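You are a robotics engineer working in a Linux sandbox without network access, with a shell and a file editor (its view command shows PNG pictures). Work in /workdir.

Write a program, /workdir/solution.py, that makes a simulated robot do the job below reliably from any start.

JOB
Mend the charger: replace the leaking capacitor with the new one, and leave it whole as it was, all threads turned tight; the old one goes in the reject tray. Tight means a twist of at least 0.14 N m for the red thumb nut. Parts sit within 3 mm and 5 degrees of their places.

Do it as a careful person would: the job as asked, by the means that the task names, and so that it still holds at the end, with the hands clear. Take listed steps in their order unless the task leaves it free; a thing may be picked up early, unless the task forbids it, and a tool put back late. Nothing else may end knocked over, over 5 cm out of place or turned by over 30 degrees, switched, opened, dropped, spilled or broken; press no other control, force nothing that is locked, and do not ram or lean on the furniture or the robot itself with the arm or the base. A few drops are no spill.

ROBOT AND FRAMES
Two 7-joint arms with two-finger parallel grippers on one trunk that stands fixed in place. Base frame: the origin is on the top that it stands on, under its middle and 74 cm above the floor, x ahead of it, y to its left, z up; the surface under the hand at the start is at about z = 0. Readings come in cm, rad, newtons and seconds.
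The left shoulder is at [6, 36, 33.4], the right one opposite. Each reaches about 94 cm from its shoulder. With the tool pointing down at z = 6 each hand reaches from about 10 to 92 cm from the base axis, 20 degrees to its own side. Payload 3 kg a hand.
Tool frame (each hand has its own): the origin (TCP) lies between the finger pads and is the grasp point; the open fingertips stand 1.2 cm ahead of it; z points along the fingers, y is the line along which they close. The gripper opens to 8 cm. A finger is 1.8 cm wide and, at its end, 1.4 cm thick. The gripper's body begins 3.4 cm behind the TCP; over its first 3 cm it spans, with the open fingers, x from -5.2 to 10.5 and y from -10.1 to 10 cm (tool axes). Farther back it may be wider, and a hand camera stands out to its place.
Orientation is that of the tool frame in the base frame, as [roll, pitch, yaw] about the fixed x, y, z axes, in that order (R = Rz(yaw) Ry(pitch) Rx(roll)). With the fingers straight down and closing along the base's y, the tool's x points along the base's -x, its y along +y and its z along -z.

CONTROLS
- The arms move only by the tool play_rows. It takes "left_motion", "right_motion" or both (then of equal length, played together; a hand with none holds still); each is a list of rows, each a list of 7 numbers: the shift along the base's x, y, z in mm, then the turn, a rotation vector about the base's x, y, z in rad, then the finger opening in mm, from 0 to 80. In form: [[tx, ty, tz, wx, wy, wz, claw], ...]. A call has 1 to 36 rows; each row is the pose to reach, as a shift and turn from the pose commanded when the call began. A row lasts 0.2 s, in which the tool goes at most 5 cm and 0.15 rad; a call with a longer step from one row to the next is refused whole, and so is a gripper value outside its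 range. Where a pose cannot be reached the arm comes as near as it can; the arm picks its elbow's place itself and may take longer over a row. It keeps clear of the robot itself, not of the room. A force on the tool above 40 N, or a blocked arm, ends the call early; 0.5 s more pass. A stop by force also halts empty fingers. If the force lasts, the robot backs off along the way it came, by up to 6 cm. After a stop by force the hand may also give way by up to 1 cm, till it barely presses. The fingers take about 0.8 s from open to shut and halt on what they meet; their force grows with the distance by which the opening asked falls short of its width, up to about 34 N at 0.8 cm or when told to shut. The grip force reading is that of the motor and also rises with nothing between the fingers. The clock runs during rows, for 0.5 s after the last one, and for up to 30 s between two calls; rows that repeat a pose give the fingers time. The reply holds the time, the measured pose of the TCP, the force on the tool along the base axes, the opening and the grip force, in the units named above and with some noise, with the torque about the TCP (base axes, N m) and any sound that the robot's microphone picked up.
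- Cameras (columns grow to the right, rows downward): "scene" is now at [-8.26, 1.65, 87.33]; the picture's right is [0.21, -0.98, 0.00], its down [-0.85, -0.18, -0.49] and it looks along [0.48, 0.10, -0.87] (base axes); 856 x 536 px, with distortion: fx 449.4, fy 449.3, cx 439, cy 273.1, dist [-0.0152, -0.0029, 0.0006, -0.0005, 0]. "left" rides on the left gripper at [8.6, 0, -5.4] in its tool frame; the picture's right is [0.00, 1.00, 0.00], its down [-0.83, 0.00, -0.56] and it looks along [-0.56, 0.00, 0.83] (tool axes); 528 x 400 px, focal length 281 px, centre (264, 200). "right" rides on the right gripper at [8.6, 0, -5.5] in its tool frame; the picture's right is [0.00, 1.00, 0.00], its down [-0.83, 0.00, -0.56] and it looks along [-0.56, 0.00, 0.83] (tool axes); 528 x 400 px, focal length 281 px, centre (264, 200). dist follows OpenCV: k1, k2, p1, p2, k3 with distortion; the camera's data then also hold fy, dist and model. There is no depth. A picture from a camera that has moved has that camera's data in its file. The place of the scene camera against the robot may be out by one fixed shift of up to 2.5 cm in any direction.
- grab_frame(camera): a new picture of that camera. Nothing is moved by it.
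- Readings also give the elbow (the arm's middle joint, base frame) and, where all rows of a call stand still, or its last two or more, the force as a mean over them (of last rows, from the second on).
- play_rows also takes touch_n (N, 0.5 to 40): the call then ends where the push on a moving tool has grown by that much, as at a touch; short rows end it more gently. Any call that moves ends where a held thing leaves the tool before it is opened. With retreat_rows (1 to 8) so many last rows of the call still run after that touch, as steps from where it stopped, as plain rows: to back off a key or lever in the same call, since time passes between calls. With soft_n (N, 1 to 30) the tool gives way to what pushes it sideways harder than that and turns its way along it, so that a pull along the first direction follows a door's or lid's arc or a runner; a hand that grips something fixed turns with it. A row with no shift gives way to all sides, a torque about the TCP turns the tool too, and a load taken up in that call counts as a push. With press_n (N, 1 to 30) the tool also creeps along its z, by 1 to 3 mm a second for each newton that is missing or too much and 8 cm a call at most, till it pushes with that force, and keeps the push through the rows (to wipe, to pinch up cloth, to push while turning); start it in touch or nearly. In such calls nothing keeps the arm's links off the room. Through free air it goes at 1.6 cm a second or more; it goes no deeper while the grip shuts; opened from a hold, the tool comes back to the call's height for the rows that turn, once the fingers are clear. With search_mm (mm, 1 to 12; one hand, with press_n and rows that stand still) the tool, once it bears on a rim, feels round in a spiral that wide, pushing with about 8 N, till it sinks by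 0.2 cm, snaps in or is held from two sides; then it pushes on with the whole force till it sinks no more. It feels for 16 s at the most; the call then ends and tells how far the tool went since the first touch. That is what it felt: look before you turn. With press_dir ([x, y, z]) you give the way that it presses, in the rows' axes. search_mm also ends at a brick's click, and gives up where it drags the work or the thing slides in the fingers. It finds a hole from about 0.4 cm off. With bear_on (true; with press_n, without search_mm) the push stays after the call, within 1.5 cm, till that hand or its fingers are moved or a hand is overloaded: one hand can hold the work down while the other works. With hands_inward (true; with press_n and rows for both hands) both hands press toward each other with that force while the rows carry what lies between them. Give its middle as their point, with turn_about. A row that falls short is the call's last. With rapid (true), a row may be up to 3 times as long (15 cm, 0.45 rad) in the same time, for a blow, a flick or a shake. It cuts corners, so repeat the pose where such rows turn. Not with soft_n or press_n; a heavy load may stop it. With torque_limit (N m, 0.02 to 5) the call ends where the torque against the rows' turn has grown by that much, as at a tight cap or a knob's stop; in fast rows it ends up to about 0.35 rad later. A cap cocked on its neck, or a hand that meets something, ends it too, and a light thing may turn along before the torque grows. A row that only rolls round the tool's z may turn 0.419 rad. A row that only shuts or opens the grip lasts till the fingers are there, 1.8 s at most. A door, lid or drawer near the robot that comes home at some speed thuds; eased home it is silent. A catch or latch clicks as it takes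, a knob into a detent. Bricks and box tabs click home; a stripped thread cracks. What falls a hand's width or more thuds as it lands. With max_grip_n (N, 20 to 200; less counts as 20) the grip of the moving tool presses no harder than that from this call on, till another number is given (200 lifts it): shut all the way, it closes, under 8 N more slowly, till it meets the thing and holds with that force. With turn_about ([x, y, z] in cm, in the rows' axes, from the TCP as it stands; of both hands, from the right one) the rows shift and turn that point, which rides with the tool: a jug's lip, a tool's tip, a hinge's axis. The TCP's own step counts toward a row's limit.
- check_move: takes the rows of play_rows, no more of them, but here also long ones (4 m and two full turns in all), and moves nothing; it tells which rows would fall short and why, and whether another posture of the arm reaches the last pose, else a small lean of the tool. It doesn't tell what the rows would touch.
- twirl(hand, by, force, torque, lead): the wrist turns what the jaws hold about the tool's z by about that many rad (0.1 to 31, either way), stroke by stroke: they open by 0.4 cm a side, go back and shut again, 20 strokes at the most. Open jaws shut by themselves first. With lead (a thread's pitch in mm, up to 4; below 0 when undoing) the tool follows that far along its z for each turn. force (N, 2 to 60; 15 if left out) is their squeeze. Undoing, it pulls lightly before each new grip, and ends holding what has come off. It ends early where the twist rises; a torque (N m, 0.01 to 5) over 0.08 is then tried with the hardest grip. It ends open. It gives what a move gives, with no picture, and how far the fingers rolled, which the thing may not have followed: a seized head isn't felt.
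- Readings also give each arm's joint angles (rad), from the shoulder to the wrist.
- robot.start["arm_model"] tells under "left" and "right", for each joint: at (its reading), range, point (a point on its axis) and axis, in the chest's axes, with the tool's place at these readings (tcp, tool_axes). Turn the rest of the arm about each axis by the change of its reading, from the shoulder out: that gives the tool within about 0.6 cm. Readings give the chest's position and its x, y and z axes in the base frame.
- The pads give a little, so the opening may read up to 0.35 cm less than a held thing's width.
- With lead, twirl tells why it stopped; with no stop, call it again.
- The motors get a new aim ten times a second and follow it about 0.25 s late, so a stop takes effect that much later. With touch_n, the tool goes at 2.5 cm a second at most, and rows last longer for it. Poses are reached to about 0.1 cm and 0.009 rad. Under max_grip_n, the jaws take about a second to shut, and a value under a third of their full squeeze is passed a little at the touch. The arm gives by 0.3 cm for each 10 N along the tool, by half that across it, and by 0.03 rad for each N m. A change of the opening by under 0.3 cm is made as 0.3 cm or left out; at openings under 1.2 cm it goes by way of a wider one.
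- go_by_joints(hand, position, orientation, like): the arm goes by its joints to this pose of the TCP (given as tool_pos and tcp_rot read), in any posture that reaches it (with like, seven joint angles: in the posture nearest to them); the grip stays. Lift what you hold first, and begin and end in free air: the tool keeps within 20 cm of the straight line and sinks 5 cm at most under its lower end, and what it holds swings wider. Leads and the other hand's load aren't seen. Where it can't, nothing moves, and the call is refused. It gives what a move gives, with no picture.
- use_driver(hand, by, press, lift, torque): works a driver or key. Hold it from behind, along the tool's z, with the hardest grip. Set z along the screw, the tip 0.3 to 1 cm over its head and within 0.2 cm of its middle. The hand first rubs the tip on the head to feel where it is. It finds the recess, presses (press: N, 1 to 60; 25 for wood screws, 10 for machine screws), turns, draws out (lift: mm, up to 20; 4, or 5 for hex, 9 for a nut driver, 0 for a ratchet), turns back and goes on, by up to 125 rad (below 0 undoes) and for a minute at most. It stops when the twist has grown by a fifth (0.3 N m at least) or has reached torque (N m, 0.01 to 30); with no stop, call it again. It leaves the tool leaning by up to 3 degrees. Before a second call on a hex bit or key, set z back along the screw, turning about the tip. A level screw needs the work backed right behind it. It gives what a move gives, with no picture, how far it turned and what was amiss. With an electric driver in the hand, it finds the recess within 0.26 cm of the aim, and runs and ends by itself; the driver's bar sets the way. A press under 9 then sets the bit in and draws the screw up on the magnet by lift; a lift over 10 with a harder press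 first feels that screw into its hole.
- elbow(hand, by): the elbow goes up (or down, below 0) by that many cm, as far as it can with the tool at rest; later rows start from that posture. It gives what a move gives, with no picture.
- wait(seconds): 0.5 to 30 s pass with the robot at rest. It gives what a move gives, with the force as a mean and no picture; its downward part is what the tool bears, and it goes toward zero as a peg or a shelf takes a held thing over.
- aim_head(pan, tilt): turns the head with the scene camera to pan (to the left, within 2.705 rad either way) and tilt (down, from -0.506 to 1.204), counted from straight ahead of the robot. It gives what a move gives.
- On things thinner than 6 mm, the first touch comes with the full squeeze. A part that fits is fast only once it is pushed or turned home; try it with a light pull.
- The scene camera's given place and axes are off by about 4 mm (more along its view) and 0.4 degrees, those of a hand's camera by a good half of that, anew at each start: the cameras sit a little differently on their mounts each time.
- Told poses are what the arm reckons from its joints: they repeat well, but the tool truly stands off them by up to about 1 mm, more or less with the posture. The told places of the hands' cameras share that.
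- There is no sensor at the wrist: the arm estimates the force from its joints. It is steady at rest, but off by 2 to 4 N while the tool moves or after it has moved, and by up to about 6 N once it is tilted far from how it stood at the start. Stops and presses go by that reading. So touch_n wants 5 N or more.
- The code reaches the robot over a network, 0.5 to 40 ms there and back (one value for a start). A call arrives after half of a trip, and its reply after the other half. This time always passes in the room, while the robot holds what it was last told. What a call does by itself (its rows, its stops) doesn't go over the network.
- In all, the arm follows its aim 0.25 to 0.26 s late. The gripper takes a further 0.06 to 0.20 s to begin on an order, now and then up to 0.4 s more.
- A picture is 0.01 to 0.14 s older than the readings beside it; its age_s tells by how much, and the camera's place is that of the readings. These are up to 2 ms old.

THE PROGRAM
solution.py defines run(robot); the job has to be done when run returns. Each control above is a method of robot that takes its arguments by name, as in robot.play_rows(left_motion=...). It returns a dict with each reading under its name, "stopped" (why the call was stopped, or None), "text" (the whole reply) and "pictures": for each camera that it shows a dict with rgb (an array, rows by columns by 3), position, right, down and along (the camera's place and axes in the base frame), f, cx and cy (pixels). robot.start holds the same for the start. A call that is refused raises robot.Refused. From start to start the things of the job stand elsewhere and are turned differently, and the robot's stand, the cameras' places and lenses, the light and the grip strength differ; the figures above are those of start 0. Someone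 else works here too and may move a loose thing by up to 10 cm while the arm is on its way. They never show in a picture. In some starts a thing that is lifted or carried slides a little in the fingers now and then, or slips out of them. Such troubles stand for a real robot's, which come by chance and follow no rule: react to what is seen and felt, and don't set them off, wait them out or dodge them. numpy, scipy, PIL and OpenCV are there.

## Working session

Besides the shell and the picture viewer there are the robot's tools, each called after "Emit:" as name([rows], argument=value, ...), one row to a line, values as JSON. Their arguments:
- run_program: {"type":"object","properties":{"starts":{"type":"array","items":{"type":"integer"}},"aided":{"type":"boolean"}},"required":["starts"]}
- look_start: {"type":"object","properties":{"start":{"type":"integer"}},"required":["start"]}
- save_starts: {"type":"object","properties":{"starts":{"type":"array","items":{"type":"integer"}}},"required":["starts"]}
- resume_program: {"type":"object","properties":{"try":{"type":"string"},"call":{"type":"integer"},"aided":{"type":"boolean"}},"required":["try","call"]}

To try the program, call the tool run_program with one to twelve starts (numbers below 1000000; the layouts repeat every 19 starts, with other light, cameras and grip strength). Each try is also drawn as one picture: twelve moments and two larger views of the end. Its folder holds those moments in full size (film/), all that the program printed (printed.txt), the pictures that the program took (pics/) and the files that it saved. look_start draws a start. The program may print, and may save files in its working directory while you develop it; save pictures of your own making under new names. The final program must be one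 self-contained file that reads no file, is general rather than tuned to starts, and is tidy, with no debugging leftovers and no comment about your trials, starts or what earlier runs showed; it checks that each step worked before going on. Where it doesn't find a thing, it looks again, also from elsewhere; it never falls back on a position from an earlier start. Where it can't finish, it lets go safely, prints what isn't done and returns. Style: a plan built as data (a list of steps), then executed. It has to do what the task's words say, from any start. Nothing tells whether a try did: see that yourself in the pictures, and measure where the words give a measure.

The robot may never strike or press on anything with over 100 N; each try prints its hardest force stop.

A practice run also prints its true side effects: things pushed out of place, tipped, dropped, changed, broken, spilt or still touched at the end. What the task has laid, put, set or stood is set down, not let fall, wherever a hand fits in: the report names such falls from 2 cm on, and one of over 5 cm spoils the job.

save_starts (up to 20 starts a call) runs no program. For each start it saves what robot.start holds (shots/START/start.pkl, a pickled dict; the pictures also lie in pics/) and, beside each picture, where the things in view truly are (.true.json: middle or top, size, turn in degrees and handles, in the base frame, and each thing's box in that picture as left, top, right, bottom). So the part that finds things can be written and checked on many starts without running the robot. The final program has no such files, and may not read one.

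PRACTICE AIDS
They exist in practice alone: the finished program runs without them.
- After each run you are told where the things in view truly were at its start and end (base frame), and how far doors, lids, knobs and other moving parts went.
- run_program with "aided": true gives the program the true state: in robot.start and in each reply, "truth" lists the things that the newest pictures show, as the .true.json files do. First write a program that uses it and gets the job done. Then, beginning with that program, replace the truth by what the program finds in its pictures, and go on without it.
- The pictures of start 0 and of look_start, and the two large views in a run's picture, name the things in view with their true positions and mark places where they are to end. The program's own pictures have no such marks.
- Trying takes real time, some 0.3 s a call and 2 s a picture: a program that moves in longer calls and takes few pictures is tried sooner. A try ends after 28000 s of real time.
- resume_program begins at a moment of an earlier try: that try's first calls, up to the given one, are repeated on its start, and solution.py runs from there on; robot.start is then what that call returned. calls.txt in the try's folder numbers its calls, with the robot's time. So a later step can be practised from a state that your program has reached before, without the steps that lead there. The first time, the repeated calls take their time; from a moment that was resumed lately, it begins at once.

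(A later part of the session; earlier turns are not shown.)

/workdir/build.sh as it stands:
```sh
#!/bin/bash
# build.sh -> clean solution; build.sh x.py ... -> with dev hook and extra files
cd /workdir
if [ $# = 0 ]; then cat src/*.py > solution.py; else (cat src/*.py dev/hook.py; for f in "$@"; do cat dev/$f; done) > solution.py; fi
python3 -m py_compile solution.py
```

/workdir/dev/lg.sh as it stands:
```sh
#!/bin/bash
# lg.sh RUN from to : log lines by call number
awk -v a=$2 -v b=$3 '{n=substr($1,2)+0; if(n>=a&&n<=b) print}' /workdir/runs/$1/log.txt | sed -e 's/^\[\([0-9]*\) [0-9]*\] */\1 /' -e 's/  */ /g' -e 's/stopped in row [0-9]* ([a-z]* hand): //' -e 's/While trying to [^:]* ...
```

Emit:
run_program(starts=[156,137,175,124,143,149,168,133,134,135,136,138], aided=true)

```text
start 156: the program ran to its end; ended at 1331 s after 570 calls; force stops 0; side effects: none; picture: runs/067_start156/film.png
truly, at the start (base frame, cm): regulator board middle [22.8, 20.0, 7.9], turned -90.0 degrees; slotted guard middle [22.8, 20.0, 9.5], turned -90.0 degrees; new capacitor middle [15.2, -2.1, 1.5], turned 16.0 degrees; red thumb nut middle [22.8, 25.8, 10.9], turned -90.0 degrees; red thumb nut middle [22.8, 14.2, 10.9], turned -90.0 degrees; leaking capacitor middle [22.8, 20.0, 4.2], turned -90.0 degrees; reject tray top [29.2, -1.9, 0.4], turned 74.0 degrees; charger leaflet middle [49.5, 22.4, 13.3], turned -81.0 degrees; reject tray middle [29.2, -1.9, 1.4], turned -106.0 degrees; charger middle [26.0, 20.0, 5.6], turned -90.0 degrees
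truly, at the end (base frame, cm): regulator board middle [22.8, 20.1, 7.9], turned -90.0 degrees; slotted guard middle [22.8, 20.1, 9.4], turned -90.0 degrees; new capacitor middle [22.7, 20.0, 4.2], turned 89.0 degrees; red thumb nut middle [22.7, 25.8, 10.9], turned -151.0 degrees; red thumb nut middle [22.7, 14.2, 10.9], turned 89.0 degrees; leaking capacitor middle [28.1, -2.6, 1.9], turned -7.0 degrees; reject tray top [29.2, -1.9, 0.4], turned 74.0 degrees; wiring chart middle [54.9, -43.0, 13.3], turned -90.0 degrees
570 The charger is mended.

start 137: the program ran to its end; ended at 1377 s after 604 calls; force stops 0; side effects: none; picture: runs/067_start137/film.png
truly, at the start (base frame, cm): regulator board middle [22.8, 20.0, 7.9], turned -90.0 degrees; slotted guard middle [22.8, 20.0, 9.5], turned -90.0 degrees; new capacitor middle [15.2, -2.1, 1.5], turned 16.0 degrees; red thumb nut middle [22.8, 25.8, 10.9], turned -90.0 degrees; red thumb nut middle [22.8, 14.2, 10.9], turned -90.0 degrees; reject tray top [29.2, -1.9, 0.4], turned 74.0 degrees; charger leaflet middle [49.5, 22.4, 13.3], turned -80.0 degrees; reject tray middle [29.2, -1.9, 1.4], turned -106.0 degrees
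truly, at the end (base frame, cm): regulator board middle [22.8, 20.2, 7.9], turned -91.0 degrees; slotted guard middle [22.9, 20.2, 9.4], turned -91.0 degrees; new capacitor middle [22.8, 20.1, 4.2], turned 89.0 degrees; red thumb nut middle [22.9, 25.9, 10.9], turned -59.0 degrees; red thumb nut middle [22.7, 14.3, 10.9], turned 103.0 degrees; leaking capacitor middle [29.7, -1.4, 1.9], turned -6.0 degrees; reject tray top [29.2, -1.9, 0.4], turned 74.0 degrees; wiring chart middle [54.9, -43.0, 13.3], turned -90.0 degrees
446 While trying to turn the second thumb nut tight: the second nut slipped out of the fingers.
604 The charger is mended.

start 175: the program ran to its end; ended at 1393 s after 595 calls; force stops 1, the hardest at 40 N; side effects: none; picture: runs/067_start175/film.png
truly, at the start (base frame, cm): regulator board middle [22.8, 20.0, 7.9], turned -90.0 degrees; slotted guard middle [22.8, 20.0, 9.5], turned -90.0 degrees; new capacitor middle [15.2, -2.1, 1.5], turned 16.0 degrees; red thumb nut middle [22.8, 25.8, 10.9], turned -90.0 degrees; red thumb nut middle [22.8, 14.2, 10.9], turned -90.0 degrees; reject tray top [29.2, -1.9, 0.4], turned 74.0 degrees; charger leaflet middle [49.5, 22.4, 13.3], turned -80.0 degrees; reject tray middle [29.2, -1.9, 1.4], turned -106.0 degrees; charger middle [26.0, 20.0, 5.6], turned -90.0 degrees; red plug middle [26.3, -21.2, 0.7], turned -20.0 degrees; yellow plug middle [22.6, -18.4, 0.7], turned -20.0 degrees
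truly, at the end (base frame, cm): regulator board middle [22.6, 20.0, 7.9], turned -90.0 degrees; spacer sleeve middle [22.6, 25.7, 8.5], turned -96.0 degrees; slotted guard middle [22.6, 20.0, 9.4], turned -90.0 degrees; new capacitor middle [22.7, 19.9, 4.2], turned 90.0 degrees; red thumb nut middle [22.6, 25.7, 10.9], turned -149.0 degrees; red thumb nut middle [22.7, 14.1, 10.9], turned 3.0 degrees; leaking capacitor middle [29.2, -1.2, 1.9], turned 0.0 degrees; reject tray top [29.2, -1.9, 0.4], turned 74.0 degrees; wiring chart middle [54.9, -43.0, 13.3], turned -90.0 degrees
87 While trying to undo the first thumb nut: the first nut slipped out of the fingers.
99 While trying to undo the first thumb nut: the first nut has dropped onto its stud.
595 The charger is mended.

start 124: the program ran to its end; ended at 1364 s after 590 calls; force stops 0; side effects: none; picture: runs/067_start124/film.png
truly, at the start (base frame, cm): regulator board middle [27.8, 15.0, 7.9], turned -90.0 degrees; slotted guard middle [27.8, 15.0, 9.5], turned -90.0 degrees; new capacitor middle [17.9, 13.3, 1.5], turned 37.0 degrees; red thumb nut middle [27.8, 20.8, 10.9], turned -90.0 degrees; red thumb nut middle [27.8, 9.2, 10.9], turned -90.0 degrees; leaking capacitor middle [27.8, 15.0, 4.2], turned -90.0 degrees; reject tray top [34.0, -5.5, 0.4], turned 86.0 degrees; charger leaflet middle [54.3, 11.9, 13.3], turned -95.0 degrees; reject tray middle [34.0, -5.5, 1.4], turned -94.0 degrees; charger middle [31.0, 15.0, 5.6], turned -90.0 degrees
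truly, at the end (base frame, cm): regulator board middle [27.6, 15.0, 7.9], turned -90.0 degrees; slotted guard middle [27.6, 15.0, 9.4], turned -90.0 degrees; new capacitor middle [27.6, 15.0, 4.2], turned 91.0 degrees; red thumb nut middle [27.6, 20.8, 10.9], turned -168.0 degrees; red thumb nut middle [27.7, 9.2, 10.9], turned 76.0 degrees; leaking capacitor middle [33.4, -5.2, 1.9], turned -81.0 degrees; reject tray top [34.0, -5.5, 0.4], turned 86.0 degrees; wiring chart middle [59.9, -48.0, 13.3], turned -90.0 degrees; red plug middle [31.3, -26.2, 0.7], turned -20.0 degrees; yellow plug middle [27.6, -23.4, 0.7], turned -20.0 degrees; black plug middle [23.7, -24.2, 0.7], turned -20.0 degrees; white plug middle [20.0, -25.4, 0.7], turned -20.0 degrees
590 The charger is mended.

start 143: the program ran to its end; ended at 1377 s after 586 calls; force stops 0; side effects: none; picture: runs/067_start143/film.png
truly, at the start (base frame, cm): regulator board middle [27.8, 15.0, 7.9], turned -90.0 degrees; slotted guard middle [27.8, 15.0, 9.5], turned -90.0 degrees; new capacitor middle [17.9, 13.3, 1.5], turned 37.0 degrees; red thumb nut middle [27.8, 20.8, 10.9], turned -90.0 degrees; red thumb nut middle [27.8, 9.2, 10.9], turned -90.0 degrees; leaking capacitor middle [27.8, 15.0, 4.2], turned -90.0 degrees; reject tray top [34.0, -5.5, 0.4], turned 86.0 degrees; charger leaflet middle [54.3, 11.9, 13.3], turned -95.0 degrees; reject tray middle [34.0, -5.5, 1.4], turned -94.0 degrees
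truly, at the end (base frame, cm): regulator board middle [27.8, 15.0, 7.9], turned -91.0 degrees; spacer sleeve middle [27.7, 9.3, 8.5], turned -91.0 degrees; slotted guard middle [27.7, 15.1, 9.4], turned -91.0 degrees; new capacitor middle [27.7, 15.1, 4.2], turned 90.0 degrees; red thumb nut middle [27.7, 20.8, 10.9], turned 179.0 degrees; red thumb nut middle [27.7, 9.2, 10.9], turned -172.0 degrees; leaking capacitor middle [33.5, -6.1, 1.9], turned -76.0 degrees; reject tray top [33.9, -5.5, 0.4], turned 86.0 degrees; wiring chart middle [59.9, -48.0, 13.3], turned -90.0 degrees; red plug middle [31.3, -26.2, 0.7], turned -20.0 degrees; yellow plug middle [27.6, -23.4, 0.7], turned -20.0 degrees; black plug middle [23.7, -24.2, 0.7], turned -20.0 degrees; white plug middle [20.0, -25.4, 0.7], turned -20.0 degrees
586 The charger is mended.

start 149: the program ran to its end; ended at 1485 s after 673 calls; force stops 0; side effects: none; picture: runs/067_start149/film.png
truly, at the start (base frame, cm): regulator board middle [22.8, 20.0, 7.9], turned -90.0 degrees; slotted guard middle [22.8, 20.0, 9.5], turned -90.0 degrees; new capacitor middle [11.3, 17.3, 1.5], turned -106.0 degrees; red thumb nut middle [22.8, 25.8, 10.9], turned -90.0 degrees; red thumb nut middle [22.8, 14.2, 10.9], turned -90.0 degrees; leaking capacitor middle [22.8, 20.0, 4.2], turned -90.0 degrees; reject tray top [27.9, -0.5, 0.4], turned 86.0 degrees; charger leaflet middle [46.4, 26.0, 13.3], turned -87.0 degrees; reject tray middle [27.9, -0.5, 1.4], turned -94.0 degrees
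truly, at the end (base frame, cm): regulator board middle [22.6, 20.1, 7.9], turned -90.0 degrees; spacer sleeve middle [22.7, 25.9, 8.5], turned 172.0 degrees; spacer sleeve middle [22.6, 14.2, 8.5], turned -86.0 degrees; slotted guard middle [22.7, 20.1, 9.4], turned -90.0 degrees; new capacitor middle [22.7, 20.0, 4.2], turned 90.0 degrees; red thumb nut middle [22.7, 25.8, 10.9], turned -147.0 degrees; red thumb nut middle [22.7, 14.2, 10.9], turned 107.0 degrees; leaking capacitor middle [28.2, 0.3, 1.9], turned 9.0 degrees; reject tray top [27.9, -0.5, 0.4], turned 86.0 degrees; wiring chart middle [54.9, -43.0, 13.3], turned -90.0 degrees
405 While trying to put the second sleeve back: the second sleeve slipped out of the fingers.
673 The charger is mended.

start 168: the program ran to its end; ended at 1482 s after 671 calls; force stops 0; side effects: none; picture: runs/067_start168/film.png
truly, at the start (base frame, cm): regulator board middle [22.8, 20.0, 7.9], turned -90.0 degrees; slotted guard middle [22.8, 20.0, 9.5], turned -90.0 degrees; new capacitor middle [11.3, 17.3, 1.5], turned -106.0 degrees; red thumb nut middle [22.8, 25.8, 10.9], turned -90.0 degrees; red thumb nut middle [22.8, 14.2, 10.9], turned -90.0 degrees; reject tray top [27.9, -0.5, 0.4], turned 86.0 degrees; charger leaflet middle [46.4, 26.0, 13.3], turned -87.0 degrees; charger middle [26.0, 20.0, 5.6], turned -90.0 degrees; reject tray middle [27.9, -0.5, 1.4], turned -94.0 degrees
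truly, at the end (base frame, cm): regulator board middle [22.7, 20.0, 7.9], turned -89.0 degrees; slotted guard middle [22.7, 20.0, 9.4], turned -89.0 degrees; new capacitor middle [22.7, 19.9, 4.2], turned 91.0 degrees; red thumb nut middle [22.7, 25.7, 10.9], turned -149.0 degrees; red thumb nut middle [22.7, 14.1, 10.9], turned 91.0 degrees; leaking capacitor middle [28.3, 0.1, 1.9], turned 14.0 degrees; reject tray top [27.9, -0.5, 0.4], turned 86.0 degrees; wiring chart middle [54.9, -43.0, 13.3], turned -90.0 degrees
300 While trying to plug in the new capacitor: the new capacitor is not where it was.
339 While trying to plug in the new capacitor: the fingers met something on their way to the new capacitor.
671 The charger is mended.

start 133: the program ran to its end; ended at 1405 s after 572 calls; force stops 0; side effects: none; picture: runs/067_start133/film.png
truly, at the start (base frame, cm): regulator board middle [32.8, 15.0, 7.9], turned -90.0 degrees; slotted guard middle [32.8, 15.0, 9.5], turned -90.0 degrees; new capacitor middle [24.1, 18.1, 1.5], turned 151.0 degrees; red thumb nut middle [32.8, 20.8, 10.9], turned -90.0 degrees; red thumb nut middle [32.8, 9.2, 10.9], turned -90.0 degrees; leaking capacitor middle [32.8, 15.0, 4.2], turned -90.0 degrees; reject tray top [38.5, -1.2, 0.4], turned 97.0 degrees; charger leaflet middle [56.7, 16.7, 13.3], turned -89.0 degrees; reject tray middle [38.5, -1.2, 1.4], turned -83.0 degrees; charger middle [36.0, 15.0, 5.6], turned -90.0 degrees; red plug middle [36.3, -26.2, 0.7], turned -20.0 degrees; yellow plug middle [32.6, -23.4, 0.7], turned -20.0 degrees; capacitor holder middle [25.1, 0.4, 0.6], turned -119.0 degrees
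truly, at the end (base frame, cm): regulator board middle [32.6, 15.0, 7.9], turned -90.0 degrees; spacer sleeve middle [32.6, 9.3, 8.5], turned -92.0 degrees; slotted guard middle [32.6, 15.1, 9.4], turned -91.0 degrees; new capacitor middle [32.6, 15.1, 4.2], turned 91.0 degrees; red thumb nut middle [32.7, 20.8, 10.9], turned -155.0 degrees; red thumb nut middle [32.6, 9.2, 10.9], turned 26.0 degrees; leaking capacitor middle [37.5, -0.9, 1.9], turned -72.0 degrees; reject tray top [38.5, -1.2, 0.4], turned 97.0 degrees; wiring chart middle [64.9, -48.0, 13.3], turned -90.0 degrees; red plug middle [36.3, -26.2, 0.7], turned -20.0 degrees; white plug middle [25.0, -25.4, 0.7], turned -20.0 degrees; black plug middle [28.7, -24.2, 0.7], turned -20.0 degrees; yellow plug middle [32.6, -23.4, 0.7], turned -20.0 degrees
572 The charger is mended.

start 134: the program ran to its end; ended at 1299 s after 552 calls; force stops 0; side effects: none; picture: runs/067_start134/film.png
truly, at the start (base frame, cm): regulator board middle [22.8, 15.0, 7.9], turned -90.0 degrees; slotted guard middle [22.8, 15.0, 9.5], turned -90.0 degrees; new capacitor middle [12.3, 9.3, 1.5], turned 173.0 degrees; red thumb nut middle [22.8, 20.8, 10.9], turned -90.0 degrees; red thumb nut middle [22.8, 9.2, 10.9], turned -90.0 degrees; leaking capacitor middle [22.8, 15.0, 4.2], turned -90.0 degrees; reject tray top [34.2, -1.0, 0.4], turned 89.0 degrees; charger leaflet middle [51.0, 14.0, 13.3], turned -89.0 degrees; reject tray middle [34.2, -1.0, 1.4], turned -91.0 degrees; charger middle [26.0, 15.0, 5.6], turned -90.0 degrees
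truly, at the end (base frame, cm): regulator board middle [22.7, 15.1, 7.9], turned -90.0 degrees; slotted guard middle [22.7, 15.1, 9.4], turned -90.0 degrees; new capacitor middle [22.7, 15.0, 4.2], turned 90.0 degrees; red thumb nut middle [22.7, 20.8, 10.9], turned -148.0 degrees; red thumb nut middle [22.7, 9.2, 10.9], turned 113.0 degrees; leaking capacitor middle [33.5, -0.4, 1.9], turned -77.0 degrees; reject tray top [34.2, -1.0, 0.4], turned 89.0 degrees; wiring chart middle [54.9, -48.0, 13.3], turned -90.0 degrees; red plug middle [26.3, -26.2, 0.7], turned -20.0 degrees
552 The charger is mended.

start 135: the program ran to its end; ended at 1364 s after 596 calls; force stops 0; side effects: none; picture: runs/067_start135/film.png
truly, at the start (base frame, cm): regulator board middle [32.8, 15.0, 7.9], turned -90.0 degrees; slotted guard middle [32.8, 15.0, 9.5], turned -90.0 degrees; new capacitor middle [25.0, -8.4, 1.5], turned 135.0 degrees; red thumb nut middle [32.8, 20.8, 10.9], turned -90.0 degrees; red thumb nut middle [32.8, 9.2, 10.9], turned -90.0 degrees; leaking capacitor middle [32.8, 15.0, 4.2], turned -90.0 degrees; reject tray top [41.8, -3.3, 0.4], turned 97.0 degrees; charger leaflet middle [59.4, 10.4, 13.3], turned -90.0 degrees; reject tray middle [41.8, -3.3, 1.4], turned -83.0 degrees; wiring chart middle [64.9, -48.0, 13.3], turned -90.0 degrees; red plug middle [36.3, -26.2, 0.7], turned -20.0 degrees; yellow plug middle [32.6, -23.4, 0.7], turned -20.0 degrees; black plug middle [28.7, -24.2, 0.7], turned -20.0 degrees
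truly, at the end (base frame, cm): regulator board middle [32.7, 15.0, 7.9], turned -90.0 degrees; spacer sleeve middle [32.7, 20.8, 8.5], turned -96.0 degrees; slotted guard middle [32.7, 15.0, 9.4], turned -90.0 degrees; new capacitor middle [32.7, 15.0, 4.2], turned -91.0 degrees; red thumb nut middle [32.7, 20.8, 10.9], turned -155.0 degrees; red thumb nut middle [32.7, 9.2, 10.9], turned 31.0 degrees; leaking capacitor middle [41.0, -2.7, 1.9], turned -74.0 degrees; reject tray top [41.8, -3.3, 0.4], turned 97.0 degrees; wiring chart middle [64.9, -48.0, 13.3], turned -90.0 degrees; red plug middle [36.3, -26.2, 0.7], turned -20.0 degrees; white plug middle [25.0, -25.4, 0.7], turned -20.0 degrees; black plug middle [28.7, -24.2, 0.7], turned -20.0 degrees; yellow plug middle [32.6, -23.4, 0.7], turned -20.0 degrees
278 While trying to plug in the new capacitor: the new capacitor is not where it was.
596 The charger is mended.

start 136: the program ran to its end; ended at 1366 s after 586 calls; force stops 0; side effects: none; picture: runs/067_start136/film.png
truly, at the start (base frame, cm): regulator board middle [22.8, 15.0, 7.9], turned -90.0 degrees; slotted guard middle [22.8, 15.0, 9.5], turned -90.0 degrees; new capacitor middle [12.1, 14.3, 1.5], turned -30.0 degrees; red thumb nut middle [22.8, 20.8, 10.9], turned -90.0 degrees; red thumb nut middle [22.8, 9.2, 10.9], turned -90.0 degrees; reject tray top [32.5, -3.2, 0.4], turned 93.0 degrees; charger leaflet middle [52.4, 20.7, 13.3], turned -88.0 degrees; reject tray middle [32.5, -3.2, 1.4], turned -87.0 degrees; charger middle [26.0, 15.0, 5.6], turned -90.0 degrees
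truly, at the end (base frame, cm): regulator board middle [22.6, 15.1, 7.9], turned -90.0 degrees; spacer sleeve middle [22.7, 9.2, 8.5], turned -90.0 degrees; slotted guard middle [22.7, 15.1, 9.4], turned -90.0 degrees; new capacitor middle [22.7, 14.9, 4.2], turned 90.0 degrees; red thumb nut middle [22.7, 20.8, 10.9], turned -152.0 degrees; red thumb nut middle [22.7, 9.2, 10.9], turned 99.0 degrees; leaking capacitor middle [31.7, -4.2, 1.9], turned 12.0 degrees; reject tray top [32.5, -3.2, 0.4], turned 93.0 degrees; wiring chart middle [54.9, -48.0, 13.3], turned -90.0 degrees; red plug middle [26.3, -26.2, 0.7], turned -20.0 degrees
586 The charger is mended.

start 138: the program ran to its end; ended at 1307 s after 552 calls; force stops 0; side effects: none; picture: runs/067_start138/film.png
truly, at the start (base frame, cm): regulator board middle [22.8, 15.0, 7.9], turned -90.0 degrees; slotted guard middle [22.8, 15.0, 9.5], turned -90.0 degrees; new capacitor middle [12.5, -9.7, 1.5], turned 101.0 degrees; red thumb nut middle [22.8, 20.8, 10.9], turned -90.0 degrees; red thumb nut middle [22.8, 9.2, 10.9], turned -90.0 degrees; leaking capacitor middle [22.8, 15.0, 4.2], turned -90.0 degrees; reject tray top [29.3, -5.5, 0.4], turned 84.0 degrees; charger leaflet middle [49.1, 6.4, 13.3], turned -81.0 degrees; reject tray middle [29.3, -5.5, 1.4], turned -96.0 degrees; charger middle [26.0, 15.0, 5.6], turned -90.0 degrees; red plug middle [26.3, -26.2, 0.7], turned -20.0 degrees
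truly, at the end (base frame, cm): regulator board middle [22.7, 15.1, 7.9], turned -90.0 degrees; slotted guard middle [22.7, 15.1, 9.4], turned -90.0 degrees; new capacitor middle [22.7, 15.0, 4.2], turned 89.0 degrees; red thumb nut middle [22.7, 20.8, 10.9], turned -174.0 degrees; red thumb nut middle [22.7, 9.2, 10.9], turned 91.0 degrees; leaking capacitor middle [30.6, -6.4, 1.9], turned -168.0 degrees; reject tray top [29.3, -5.5, 0.4], turned 84.0 degrees; wiring chart middle [54.9, -48.0, 13.3], turned -90.0 degrees; red plug middle [26.3, -26.2, 0.7], turned -20.0 degrees
552 The charger is mended.
```

```bash
cd /workdir; cp -r src /tmp/src_067; dev/lg.sh 067_start175 76 130 260; echo; dev/lg.sh 067_start168 290 375 200; grep -h "wring" runs/067_*/log.txt | awk '{printf "%s ", $4}'
```

```text
78 confirm charger d[ 0.02 -0.02 0. ] dyaw0.1 s0.75
82 twirl z12.35 F [-3.4, 0.2, 1.6] gap 3.42 fingers rolled: -16.232 | strokes: 6 T[-0.14, -0.43, 0.0]
84 twirl z12.64 F [-4.1, 1.0, -0.1] gap 3.2 fingers rolled: -16.232 | strokes: 6 T[-0.1, -0.5, -0.08]
86 twirl z13.07 F [-3.4, -0.8, -0.3] gap 2.1 fingers rolled: -6.807 | strokes: 3 | stopped: it has come off its thread and is still held T[-0.03, -0.45, -0.04]
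86 take hold[-0.03 -0. 2.34] rot[ 0.1 0. 149.8] gap2.10
87 play_rows z14.13 F [-3.5, -1.4, -1.5] gap 1.1 the held thing left the tool 
87 *** the first nut slipped out of the fingers.
99 examine first nut at [23. 14. 12.] s0.78/m65/t170/z11.1 s0.99/m53/t0/z10.8 s0.61/m50/t180/z11.3 n84 6s [22.81 14.06 11.97] yaw30.2 tilt170.2 err[ 0.01 -0.14 0.57] true 93.0/0
99 find first nut [22.81 14.06 11.97] yaw30.2 tilt170.2 err[ 0.01 -0.14 0.57] true 93.0/0
99 *** the first nut has dropped onto its stud.
103 find charger [25.99 19.92 5.6 ] yaw89.8 err[-0.01 -0.08 0. ] true -90.0/0
107 confirm charger d[ 0.01 -0.07 0. ] dyaw0.1 s0.69
111 twirl z12.45 F [-3.7, -0.5, -1.5] gap 2.12 fingers rolled: -2.548 | strokes: 4 | stopped: it has come off its thread and is still held T[0.04, -0.41, 0.01]
111 take hold[ 0.01 -0. 1.72] rot[ 0.1 -0.1 -84.9] gap2.12
114 elbow z15.62 F [-2.7, -0.1, -0.8] gap 2.1 right hand OOR: row 1 
117 choose_place [21. 6. 1.7] yaw45 lean-0 tilt0 rest0
121 play_rows z1.25 F [-4.1, -0.4, 2.1] gap 2.1 TOUCH 
124 set_down first nut s0.77 [21.07 5.91 0.68] yaw44.8 err[ 0.07 -0.09 -0.02] true 9.0/0
124 STEP 5 undo the second thumb nut j [0.9 0.4 0.3 0.7]
128 find charger [25.99 19.88 5.6 ] yaw89.8 err[-0.01 -0.12 0. ] true -90.0/0

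296 choose_grasp left pass it over w2.9 [ 27.4 -15.4 1.7] yaw-0 lean-0 awk0.0
300 *** the new capacitor is not where it was.
301 elbow z5.65 F [0.6, 0.8, -1.0] gap 4.39 left hand OOR: row 1 
313 find charger [25.95 19.93 5.6 ] yaw90.3 err[ 0.05 -0.07 -0. ] true -90.0/0
333 examine new capacitor at [ 32. -16. 1.] s0.67/m68/t90/z0.0 s0.66/m66/t90/z0.0 s0.64/m66/t90/z0.0 n24 3s [ 32.05 -15.99 1.5 ] yaw-9.8 tilt90.0 err[ 0.15 -0.19 0. ] true 81.0/90
333 find new capacitor [ 32.05 -15.99 1.5 ] yaw-9.8 tilt90.0 err[ 0.15 -0.19 0. ] true 81.0/90
334 choose_grasp right move it w2.9 [ 30.6 -15.7 1.7] yaw-10 lean-0 awk0.0
338 confirm new capacitor d[0.08 0.05 0. ] dyaw-0.5 s0.35
339 play_rows z3.51 F [-0.1, 0.1, 0.9] gap 4.36 TOUCH 
339 *** the fingers met something on their way to the new capacitor.
343 find charger [25.9 19.93 5.6 ] yaw90.2 err[ 0. -0.07 -0. ] true -90.0/0
347 find new capacitor [ 32.07 -16.03 1.5 ] yaw80.4 tilt90.0 err[ 0.17 -0.23 0. ] true 81.0/90
356 choose_grasp left move it w2.9 [ 32.9 -16.1 1.8] yaw-10 lean-25 awk0.0
360 confirm new capacitor d[ 0.01 -0.07 0. ] dyaw0.8 s0.37
365 take hold[ 2.45 0. -0.47] rot[-25.3 -60.9 40.2] gap2.88
368 choose_place [ 29.6 -16.6 2.1] yaw-45 lean-25 tilt91 rest90
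372 play_rows z2.10 F [-0.7, 1.8, 0.1] gap 2.88 TOUCH 
375 set_down new capacitor s0.56 [ 29.08 -16.52 1.5 ] yaw-46.2 tilt90.0 err[ 0.18 -0.52 0. ] true 45.0/90
0.43 0.47 0.39 0.46 0.39 0.46 0.45 0.35 0.38 0.45 0.37 0.34 0.54 0.34 0.26 0.26 0.34 0.29 0.36 0.42 0.36 0.41 0.32 0.40 
```

```bash
cd /workdir; grep -n -i "force\|stopped" runs/067_start175/calls.txt | head; dev/lg.sh 067_start175 0 600 230 | grep -v "find\|confirm\|STEP\|choose\|TOUCH\|take\|set_down\|elbow" | head -40
```

```text
70 {'old capa': False, 'new capa': (17, 0, 0), 'board': False, 'first sl': (15, 5, 75), 'second s': (28, -14, 15), 'guard': (18, -10, 165), 'first nu': (21, 6, 45), 'second n': (30, 8, 90)}
82 twirl z12.35 F [-3.4, 0.2, 1.6] gap 3.42 fingers rolled: -16.232 | strokes: 6 T[-0.14, -0.43, 0.0]
84 twirl z12.64 F [-4.1, 1.0, -0.1] gap 3.2 fingers rolled: -16.232 | strokes: 6 T[-0.1, -0.5, -0.08]
86 twirl z13.07 F [-3.4, -0.8, -0.3] gap 2.1 fingers rolled: -6.807 | strokes: 3 | stopped: it has come off its thread and is still held T[-0.03, -0.45, -0.04]
87 play_rows z14.13 F [-3.5, -1.4, -1.5] gap 1.1 the held thing left the tool 
87 *** the first nut slipped out of the fingers.
99 examine first nut at [23. 14. 12.] s0.78/m65/t170/z11.1 s0.99/m53/t0/z10.8 s0.61/m50/t180/z11.3 n84 6s [22.81 14.06 11.97] yaw30.2 tilt170.2 err[ 0.01 -0.14 0.57] true 93.0/0
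99 *** the first nut has dropped onto its stud.
111 twirl z12.45 F [-3.7, -0.5, -1.5] gap 2.12 fingers rolled: -2.548 | strokes: 4 | stopped: it has come off its thread and is still held T[0.04, -0.41, 0.01]
136 twirl z12.26 F [-2.0, -1.7, -0.6] gap 3.3 fingers rolled: -15.882 | strokes: 6 T[0.2, -0.38, 0.05]
138 twirl z12.45 F [-2.9, 0.3, -0.4] gap 3.3 fingers rolled: -15.882 | strokes: 6 T[0.15, -0.29, 0.05]
140 twirl z13.05 F [-4.7, -0.2, -1.3] gap 2.0 fingers rolled: -9.599 | strokes: 4 | stopped: it has come off its thread and is still held T[0.01, -0.64, 0.04]
282 play_rows z7.62 F [-2.9, -0.9, -1.8] gap 2.88 heard: pop 
286 place_in_tray [29.2 -2.3 4.4] yaw74 lean20
326 gauge_blades left hold[0.66 0.04 0.1 ] spin-179.6 [38.06 -0.99 28.82] yaw90.1 tilt45.0 err[0.06 0.01 0.12] true 90.0/45
336 gauge_blades right hold[ 0.01 -0.19 3.73] spin-34.3 [38.17 -0.78 28.85] yaw91.0 tilt44.9 err[0.07 0.12 0.15] true 90.0/45
346 gauge hold[ 0.28 -0.02 3.43] rot[ -0.4 0.4 -34.3] s0.84 [22.69 19.6 15.24] yaw90.0 tilt0.3 err[-0.01 -0.1 -0.06] true 90.0/1
349 slide_home new capacitor left 0.76 F[-3.2 -1.2 3.7]
350 play_rows z5.93 F [-2.9, -0.3, 0.6] gap 2.88 the right tool went since the first touch: [0.0, -0.14, -0.68] | heard: snap | stops so far: 1, the hardest at 40 N | the force on the tool passed its limit at 40 N (the readings ar
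373 gauge hold[ 0.2 -0.07 1.83] rot[-0.3 0.5 0. ] s0.83 [22.81 19.71 14.56] yaw90.1 tilt0.6 err[ 0.01 -0.09 -0.04] true -90.0/0
376 slide_home board left -0.02 F[-3.6 2.1 0.6]
402 gauge hold[-0.01 -0.02 2.29] rot[ 0. 0.1 -0. ] s0.47 [22.69 25.74 14.85] yaw105.0 tilt0.2 err[-0.01 0.04 -0.05] true -95.0/0
407 slide_home second sleeve left -0.12 F[-3.8 0.5 1.8]
430 gauge hold[ 0.04 -0.05 2.22] rot[-0. 0.3 0. ] s0.59 [22.72 14.2 14.9 ] yaw90.1 tilt0.3 err[ 0.02 -0.1 0. ] true -88.0/0
434 slide_home first sleeve left -0.01 F[-4.7 0.1 1.8]
457 gauge hold[ 0.16 -0.06 1.74] rot[0. 0. 0.1] s0.96 [22.74 19.62 14.08] yaw90.0 tilt0.2 err[ 0.04 -0.08 -0.02] true -90.0/0
461 slide_home guard left -0.01 F[-3.8 -0.4 0.4]
487 gauge hold[ 0.02 -0.04 1.84] rot[-0. -0. 0.] s0.87 [22.73 25.73 13.95] yaw104.5 tilt0.4 err[ 0.03 -0.07 -0.05] true -98.0/0
490 slide_home second nut left 0.46 F[-4.3 -0.5 -0.1]
493 twirl z12.03 F [-3.8, 0.2, -0.4] gap 3.2 stops so far: 1, the hardest at 40 N | fingers rolled: 18.326 | strokes: 7 T[-0.01, -0.44, -0.03]
495 twirl z11.82 F [-3.4, -0.1, -0.7] gap 3.4 stops so far: 1, the hardest at 40 N | fingers rolled: 18.326 | strokes: 7 T[0.01, -0.47, 0.05]
498 twirl z11.91 F [-4.9, -0.1, 0.2] gap 3.4 stops so far: 1, the hardest at 40 N | fingers rolled: 2.129 | strokes: 3 | stopped: the twist at the wrist rose to the torque asked for T[0.19, -0.65, 0.14]
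527 wring 0.32 -0.13/2.05 -0.02/2.00 0.30/1.98 0.19/1.98 0.37/1.98 0.42/1.98 0.33/1.98 0.28/1.98 0.44/2.00 0.30/2.05 0.21/2.08 0.30/2.10 0.22/2.10 0.09/2.10 0.26/2.05 0.14/2.02 idle 0.05
548 gauge hold[ 0.01 -0.06 1.77] rot[0. 0.1 0. ] s0.16 [22.7 14.15 13.96] yaw90.0 tilt0.2 err[-0. -0.05 -0.04] true 56.0/1
552 slide_home first nut left 0.49 F[-3.8 -0.1 2.4]
555 twirl z12.11 F [-4.9, 0.8, 0.3] gap 3.3 stops so far: 1, the hardest at 40 N | fingers rolled: 17.802 | strokes: 7 T[0.04, -0.53, 0.2]
557 twirl z11.80 F [-4.4, 0.7, -0.9] gap 3.4 stops so far: 1, the hardest at 40 N | fingers rolled: 17.802 | strokes: 7 T[0.01, -0.4, -0.04]
559 twirl z11.90 F [-5.2, 0.7, -0.3] gap 3.4 stops so far: 1, the hardest at 40 N | fingers rolled: 3.299 | strokes: 4 | stopped: the twist at the wrist rose to the torque asked for T[-0.2, -0.64, 0.21]
589 wring 0.40 0.13/2.10 0.28/2.10 0.24/2.10 0.22/2.08 0.14/2.02 0.15/1.98 0.26/1.98 0.27/1.98 0.42/1.98 0.47/1.98 0.51/1.98 0.39/2.02 0.38/2.05 0.26/2.10 0.32/2.10 0.22/2.10 idle 0.07
595 *** The charger is mended.
```

```bash
cd /workdir; grep -h "^\[350 " runs/067_start175/log.txt | cut -c1-600; echo; grep -h "since the first touch" runs/0{46,47,59,64,67}_start*/log.txt | grep -v "z1[0-9]\." | sed -e 's/.*play_rows//' -e 's/the right tool went since the first touch://' -e 's/it sank and bears again, or is held from two sides/SANK/' -e 's/gap [0-9.]*//' | cut -c1-120 | head -70
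```

```text
[350 801]    play_rows z5.93 F [-2.9, -0.3, 0.6] gap 2.88 the right tool went since the first touch: [0.0, -0.14, -0.68] | heard: snap | stops so far: 1, the hardest at 40 N | stopped in row 2 (right hand): the force on the tool passed its limit at 40 N (the readings are from after the stop) 

 z5.99 F [0.4, 2.3, -0.1]   [0.0, -0.11, -0.62] | heard: snap | stopped in row 2 (right hand): SANK 
 z6.59 F [4.3, 2.0, -1.6]   [-0.09, -0.22, -0.63] | heard: snap | stopped in row 2 (right hand): SANK 
 z6.16 F [1.8, 0.9, 1.7]   [-0.07, -0.3, -0.53] | heard: snap | stopped in row 2 (right hand): SANK 
 z6.00 F [-0.6, 0.1, 3.2]   [-0.05, -0.2, -0.69] | heard: snap | stopped in row 2 (right hand): SANK 
 z9.06 F [-0.9, -0.5, 2.4]   [-0.02, -0.11, -4.29] | stopped in row 2 (right hand): SANK 
 z5.94 F [3.1, -0.5, 1.4]   [0.01, -0.09, -0.67] | heard: snap | stopped in row 2 (right hand): SANK 
 z5.97 F [0.4, -0.2, 1.4]   [0.04, -0.1, -0.63] | heard: snap | stopped in row 2 (right hand): SANK 
 z9.07 F [0.8, -0.1, 2.0]   [0.06, -0.22, -4.43] | stopped in row 2 (right hand): SANK 
 z5.95 F [2.2, 1.0, 3.1]   [0.04, -0.05, -0.65] | heard: snap | stops so far: 1 | stopped in row 2 (right hand): SANK 
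 z6.06 F [1.0, -1.1, 1.2]   [0.02, -0.1, -0.67] | heard: snap | stopped in row 2 (right hand): SANK 
 z6.13 F [0.3, 0.8, 0.3]   [-0.09, -0.19, -0.54] | heard: snap | stopped in row 2 (right hand): SANK 
 z6.06 F [0.0, 0.1, 1.4]   [0.09, -0.19, -0.68] | heard: snap | stopped in row 2 (right hand): SANK 
 z6.08 F [3.1, 1.7, 2.1]   [-0.34, -0.23, -0.69] | heard: snap | stopped in row 2 (right hand): SANK 
 z8.49 F [0.9, 0.0, 0.7]   [-0.03, -0.03, -4.44] | stopped in row 2 (right hand): SANK 
 z6.08 F [-0.7, 0.0, -0.1]   [-0.04, 0.01, -0.57] | heard: snap | stopped in row 2 (right hand): SANK 
 z6.07 F [-0.7, -0.8, -0.5]   [-0.08, -0.05, -0.62] | heard: snap | stopped in row 2 (right hand): SANK 
 z6.00 F [0.4, -0.5, 1.8]   [0.03, -0.04, -0.63] | heard: snap | stopped in row 2 (right hand): SANK 
 z6.15 F [-1.2, 0.8, 3.6]   [0.01, -0.13, -0.69] | heard: snap | stopped in row 2 (right hand): SANK 
 z6.03 F [-0.5, -1.1, 0.8]   [0.02, -0.05, -0.63] | heard: snap | stopped in row 2 (right hand): SANK 
 z6.37 F [0.6, -1.9, 4.0]   [-0.04, -0.01, -0.6] | heard: snap | stopped in row 2 (right hand): SANK 
 z6.05 F [0.6, -0.2, 0.0]   [0.01, -0.13, -0.68] | heard: snap | stopped in row 2 (right hand): SANK 
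 z6.19 F [2.0, -0.1, -0.9]   [0.01, -0.08, -0.63] | heard: snap | stopped in row 2 (right hand): SANK 
 z6.07 F [-0.4, 0.0, 0.0]   [-0.03, -0.26, -0.51] | heard: snap | stopped in row 2 (right hand): SANK 
 z6.19 F [-2.7, -2.6, -0.1]   [-0.12, -0.26, -0.61] | heard: snap | stopped in row 2 (right hand): SANK 
 z6.08 F [0.5, 2.2, 0.4]   [0.03, -0.1, -0.66] | heard: snap | stopped in row 2 (right hand): SANK 
 z6.03 F [-2.2, -1.1, 2.2]   [-0.03, -0.14, -0.68] | heard: snap | stopped in row 2 (right hand): SANK 
 z6.06 F [-0.8, 0.5, -1.1]   [-0.03, -0.06, -0.65] | heard: snap | stopped in row 2 (right hand): SANK 
 z6.10 F [-0.5, 0.3, 2.3]   [0.04, -0.06, -0.62] | heard: snap | stopped in row 2 (right hand): SANK 
 z6.10 F [1.5, 1.3, 1.0]   [0.0, -0.1, -0.68] | heard: snap | stopped in row 2 (right hand): SANK 
 z5.95 F [0.0, 0.0, -0.2]   [0.01, -0.09, -0.64] | heard: snap | stopped in row 2 (right hand): SANK 
 z6.14 F [-0.7, 1.3, 0.0]   [0.02, -0.01, -0.58] | heard: snap | stopped in row 2 (right hand): SANK 
 z5.94 F [-0.7, 2.6, 0.8]   [-0.01, 0.01, -0.55] | heard: snap | stopped in row 2 (right hand): SANK 
 z9.07 F [-1.5, 1.3, -0.9]   [-0.04, -0.16, 0.0] | stopped in row 2 (right hand): SANK 
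 z6.31 F [-0.3, 0.8, -0.7]   [-0.16, -0.01, -0.32] | stopped in row 2 (right hand): SANK 
 z6.12 F [-0.6, 0.4, -0.1]   [0.05, -0.07, -0.18] | heard: snap | stopped in row 2 (right hand): SANK 
 z9.04 F [-1.0, 1.0, -0.1]   [0.0, -0.27, -4.43] | stopped in row 2 (right hand): SANK 
 z6.02 F [-0.9, 0.1, 1.1]   [0.01, -0.07, -0.59] | heard: snap | stopped in row 2 (right hand): SANK 
 z5.96 F [1.2, 0.9, 1.1]   [0.08, -0.18, -0.68] | heard: snap | stopped in row 2 (right hand): SANK 
 z9.02 F [1.8, 0.0, 0.3]   [-0.06, -0.17, -4.42] | stopped in row 2 (right hand): SANK 
 z5.92 F [-0.3, -1.0, 0.7]   [0.14, -0.14, -0.58] | heard: snap | stopped in row 2 (right hand): SANK 
 z5.98 F [1.1, 0.8, 0.9]   [0.09, 0.0, -0.59] | heard: snap | stopped in row 2 (right hand): SANK 
 z6.22 F [-2.4, 1.3, 2.0]   [0.08, -0.38, -0.65] | heard: snap | stopped in row 2 (right hand): SANK 
 z9.04 F [-1.7, 1.3, 2.0]   [-0.04, -0.1, -4.25] | stopped in row 2 (right hand): SANK 
 z6.10 F [0.5, -0.4, 0.6]   [0.07, -0.46, -0.47] | stopped in row 2 (right hand): SANK 
 z6.02 F [-0.6, -0.7, 0.3]   [-0.01, 0.12, -0.05] | heard: snap | stopped in row 2 (right hand): SANK 
 z5.99 F [-1.0, 0.9, 3.3]   [0.02, -0.09, -0.63] | heard: snap | stopped in row 2 (right hand): SANK 
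 z6.07 F [-0.5, 0.3, 2.5]   [0.02, -0.28, -0.49] | heard: snap | stopped in row 2 (right hand): SANK 
 z5.97 F [-0.2, -0.5, 1.4]   [-0.02, -0.13, -0.66] | heard: snap | stopped in row 2 (right hand): SANK 
 z5.93 F [0.8, -1.3, 0.4]   [-0.09, -0.06, -0.55] | heard: snap | stopped in row 2 (right hand): SANK 
 z9.04 F [-1.0, -1.1, -0.5]   [0.09, -0.29, -4.42] | stopped in row 2 (right hand): SANK 
 z6.11 F [0.8, 2.5, -1.5]   [-0.04, -0.01, -0.58] | heard: snap | stopped in row 2 (right hand): SANK 
 z9.03 F [0.0, 1.0, -0.9]   [-0.02, -0.11, -4.25] | stopped in row 2 (right hand): SANK 
 z6.04 F [0.1, -1.1, -0.6]   [0.08, 0.05, -0.61] | heard: snap | stopped in row 2 (right hand): SANK 
 z5.98 F [0.8, 2.7, 1.1]   [-0.18, 0.09, -0.6] | heard: snap | stopped in row 2 (right hand): SANK 
 z6.14 F [0.7, 0.7, 1.2]   [-0.02, -0.09, -0.64] | heard: snap | stopped in row 2 (right hand): SANK 
 z5.94 F [0.5, 0.2, 1.7]   [0.03, -0.11, -0.64] | heard: snap | stopped in row 2 (right hand): SANK 
 z6.08 F [0.8, -0.4, -0.2]   [-0.1, 0.06, -0.63] | heard: snap | stopped in row 2 (right hand): SANK 
 z6.06 F [-3.2, -2.1, 4.9]   [-0.02, -0.12, -0.68] | heard: snap | stopped in row 2 (right hand): SANK 
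 z6.05 F [0.2, 0.1, 2.1]   [-0.05, 0.0, -0.57] | heard: snap | stopped in row 2 (right hand): SANK 
 z6.14 F [-1.1, -0.9, 0.5]   [0.03, -0.15, -0.62] | heard: snap | stopped in row 2 (right hand): SANK 
 z5.79 F [0.0, 2.3, 1.6]   [0.0, -0.22, -0.7] | heard: snap | stopped in row 2 (right hand): SANK 
 z9.06 F [1.2, -0.6, -0.3]   [0.08, -0.15, 0.0] | stopped in row 2 (right hand): SANK 
 z6.14 F [2.8, 1.9, 2.6]   [-0.13, -0.25, -0.58] | stopped in row 2 (right hand): SANK 
 z6.06 F [1.0, -0.4, 2.5]   [0.05, 0.08, -0.09] | heard: snap | stopped in row 2 (right hand): SANK 
 z6.04 F [1.3, -1.3, 1.8]   [0.01, -0.1, -0.66] | heard: snap | stopped in row 2 (right hand): SANK 
 z5.91 F [0.3, 0.9, -0.2]   [0.04, -0.08, -0.65] | heard: snap | stopped in row 2 (right hand): SANK 
 z6.05 F [0.1, -0.3, 2.3]   [0.01, -0.1, -0.65] | heard: snap | stopped in row 2 (right hand): SANK 
 z6.24 F [0.9, 0.3, 0.7]   [-0.02, -0.11, -0.69] | heard: snap | stopped in row 2 (right hand): SANK 
 z5.93 F [-2.9, -0.3, 0.6]   [0.0, -0.14, -0.68] | heard: snap | stops so far: 1, the hardest at 40 N | stopped in row 2
```

```bash
cd /workdir; ./build.sh; awk 'length>120{print FILENAME": "FNR": "length}' src/*.py; python3 dev/unused.py; python3 -m pyflakes solution.py 2>&1 | head; grep -n -i "open(\|pickle\|truth\|debug\|start [0-9]\|trial\|earlier run" solution.py; wc -l solution.py; md5sum solution.py; cp solution.py /tmp/clean_068.py; ls runs | sed 's/.*start//' | sort -n | uniq | tr '\n' ' '
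```

```text
local note clear
local note clear
python3.13: No module named pyflakes
1791 solution.py
4d13b998b5446082abd55af4e2c6e6c9  solution.py
0 1 2 3 4 6 7 9 10 13 16 17 19 20 21 22 23 24 25 26 27 28 29 30 31 32 33 34 35 36 37 38 39 41 42 43 44 45 46 47 48 51 54 58 59 60 61 62 63 64 65 66 67 68 69 70 71 72 73 74 75 76 77 78 79 80 81 82 83 84 85 86 100 101 102 103 104 105 106 107 108 109 110 111 112 113 114 115 116 117 118 119 120 121 122 123 124 125 127 130 133 134 135 136 137 138 143 149 156 168 175 
```

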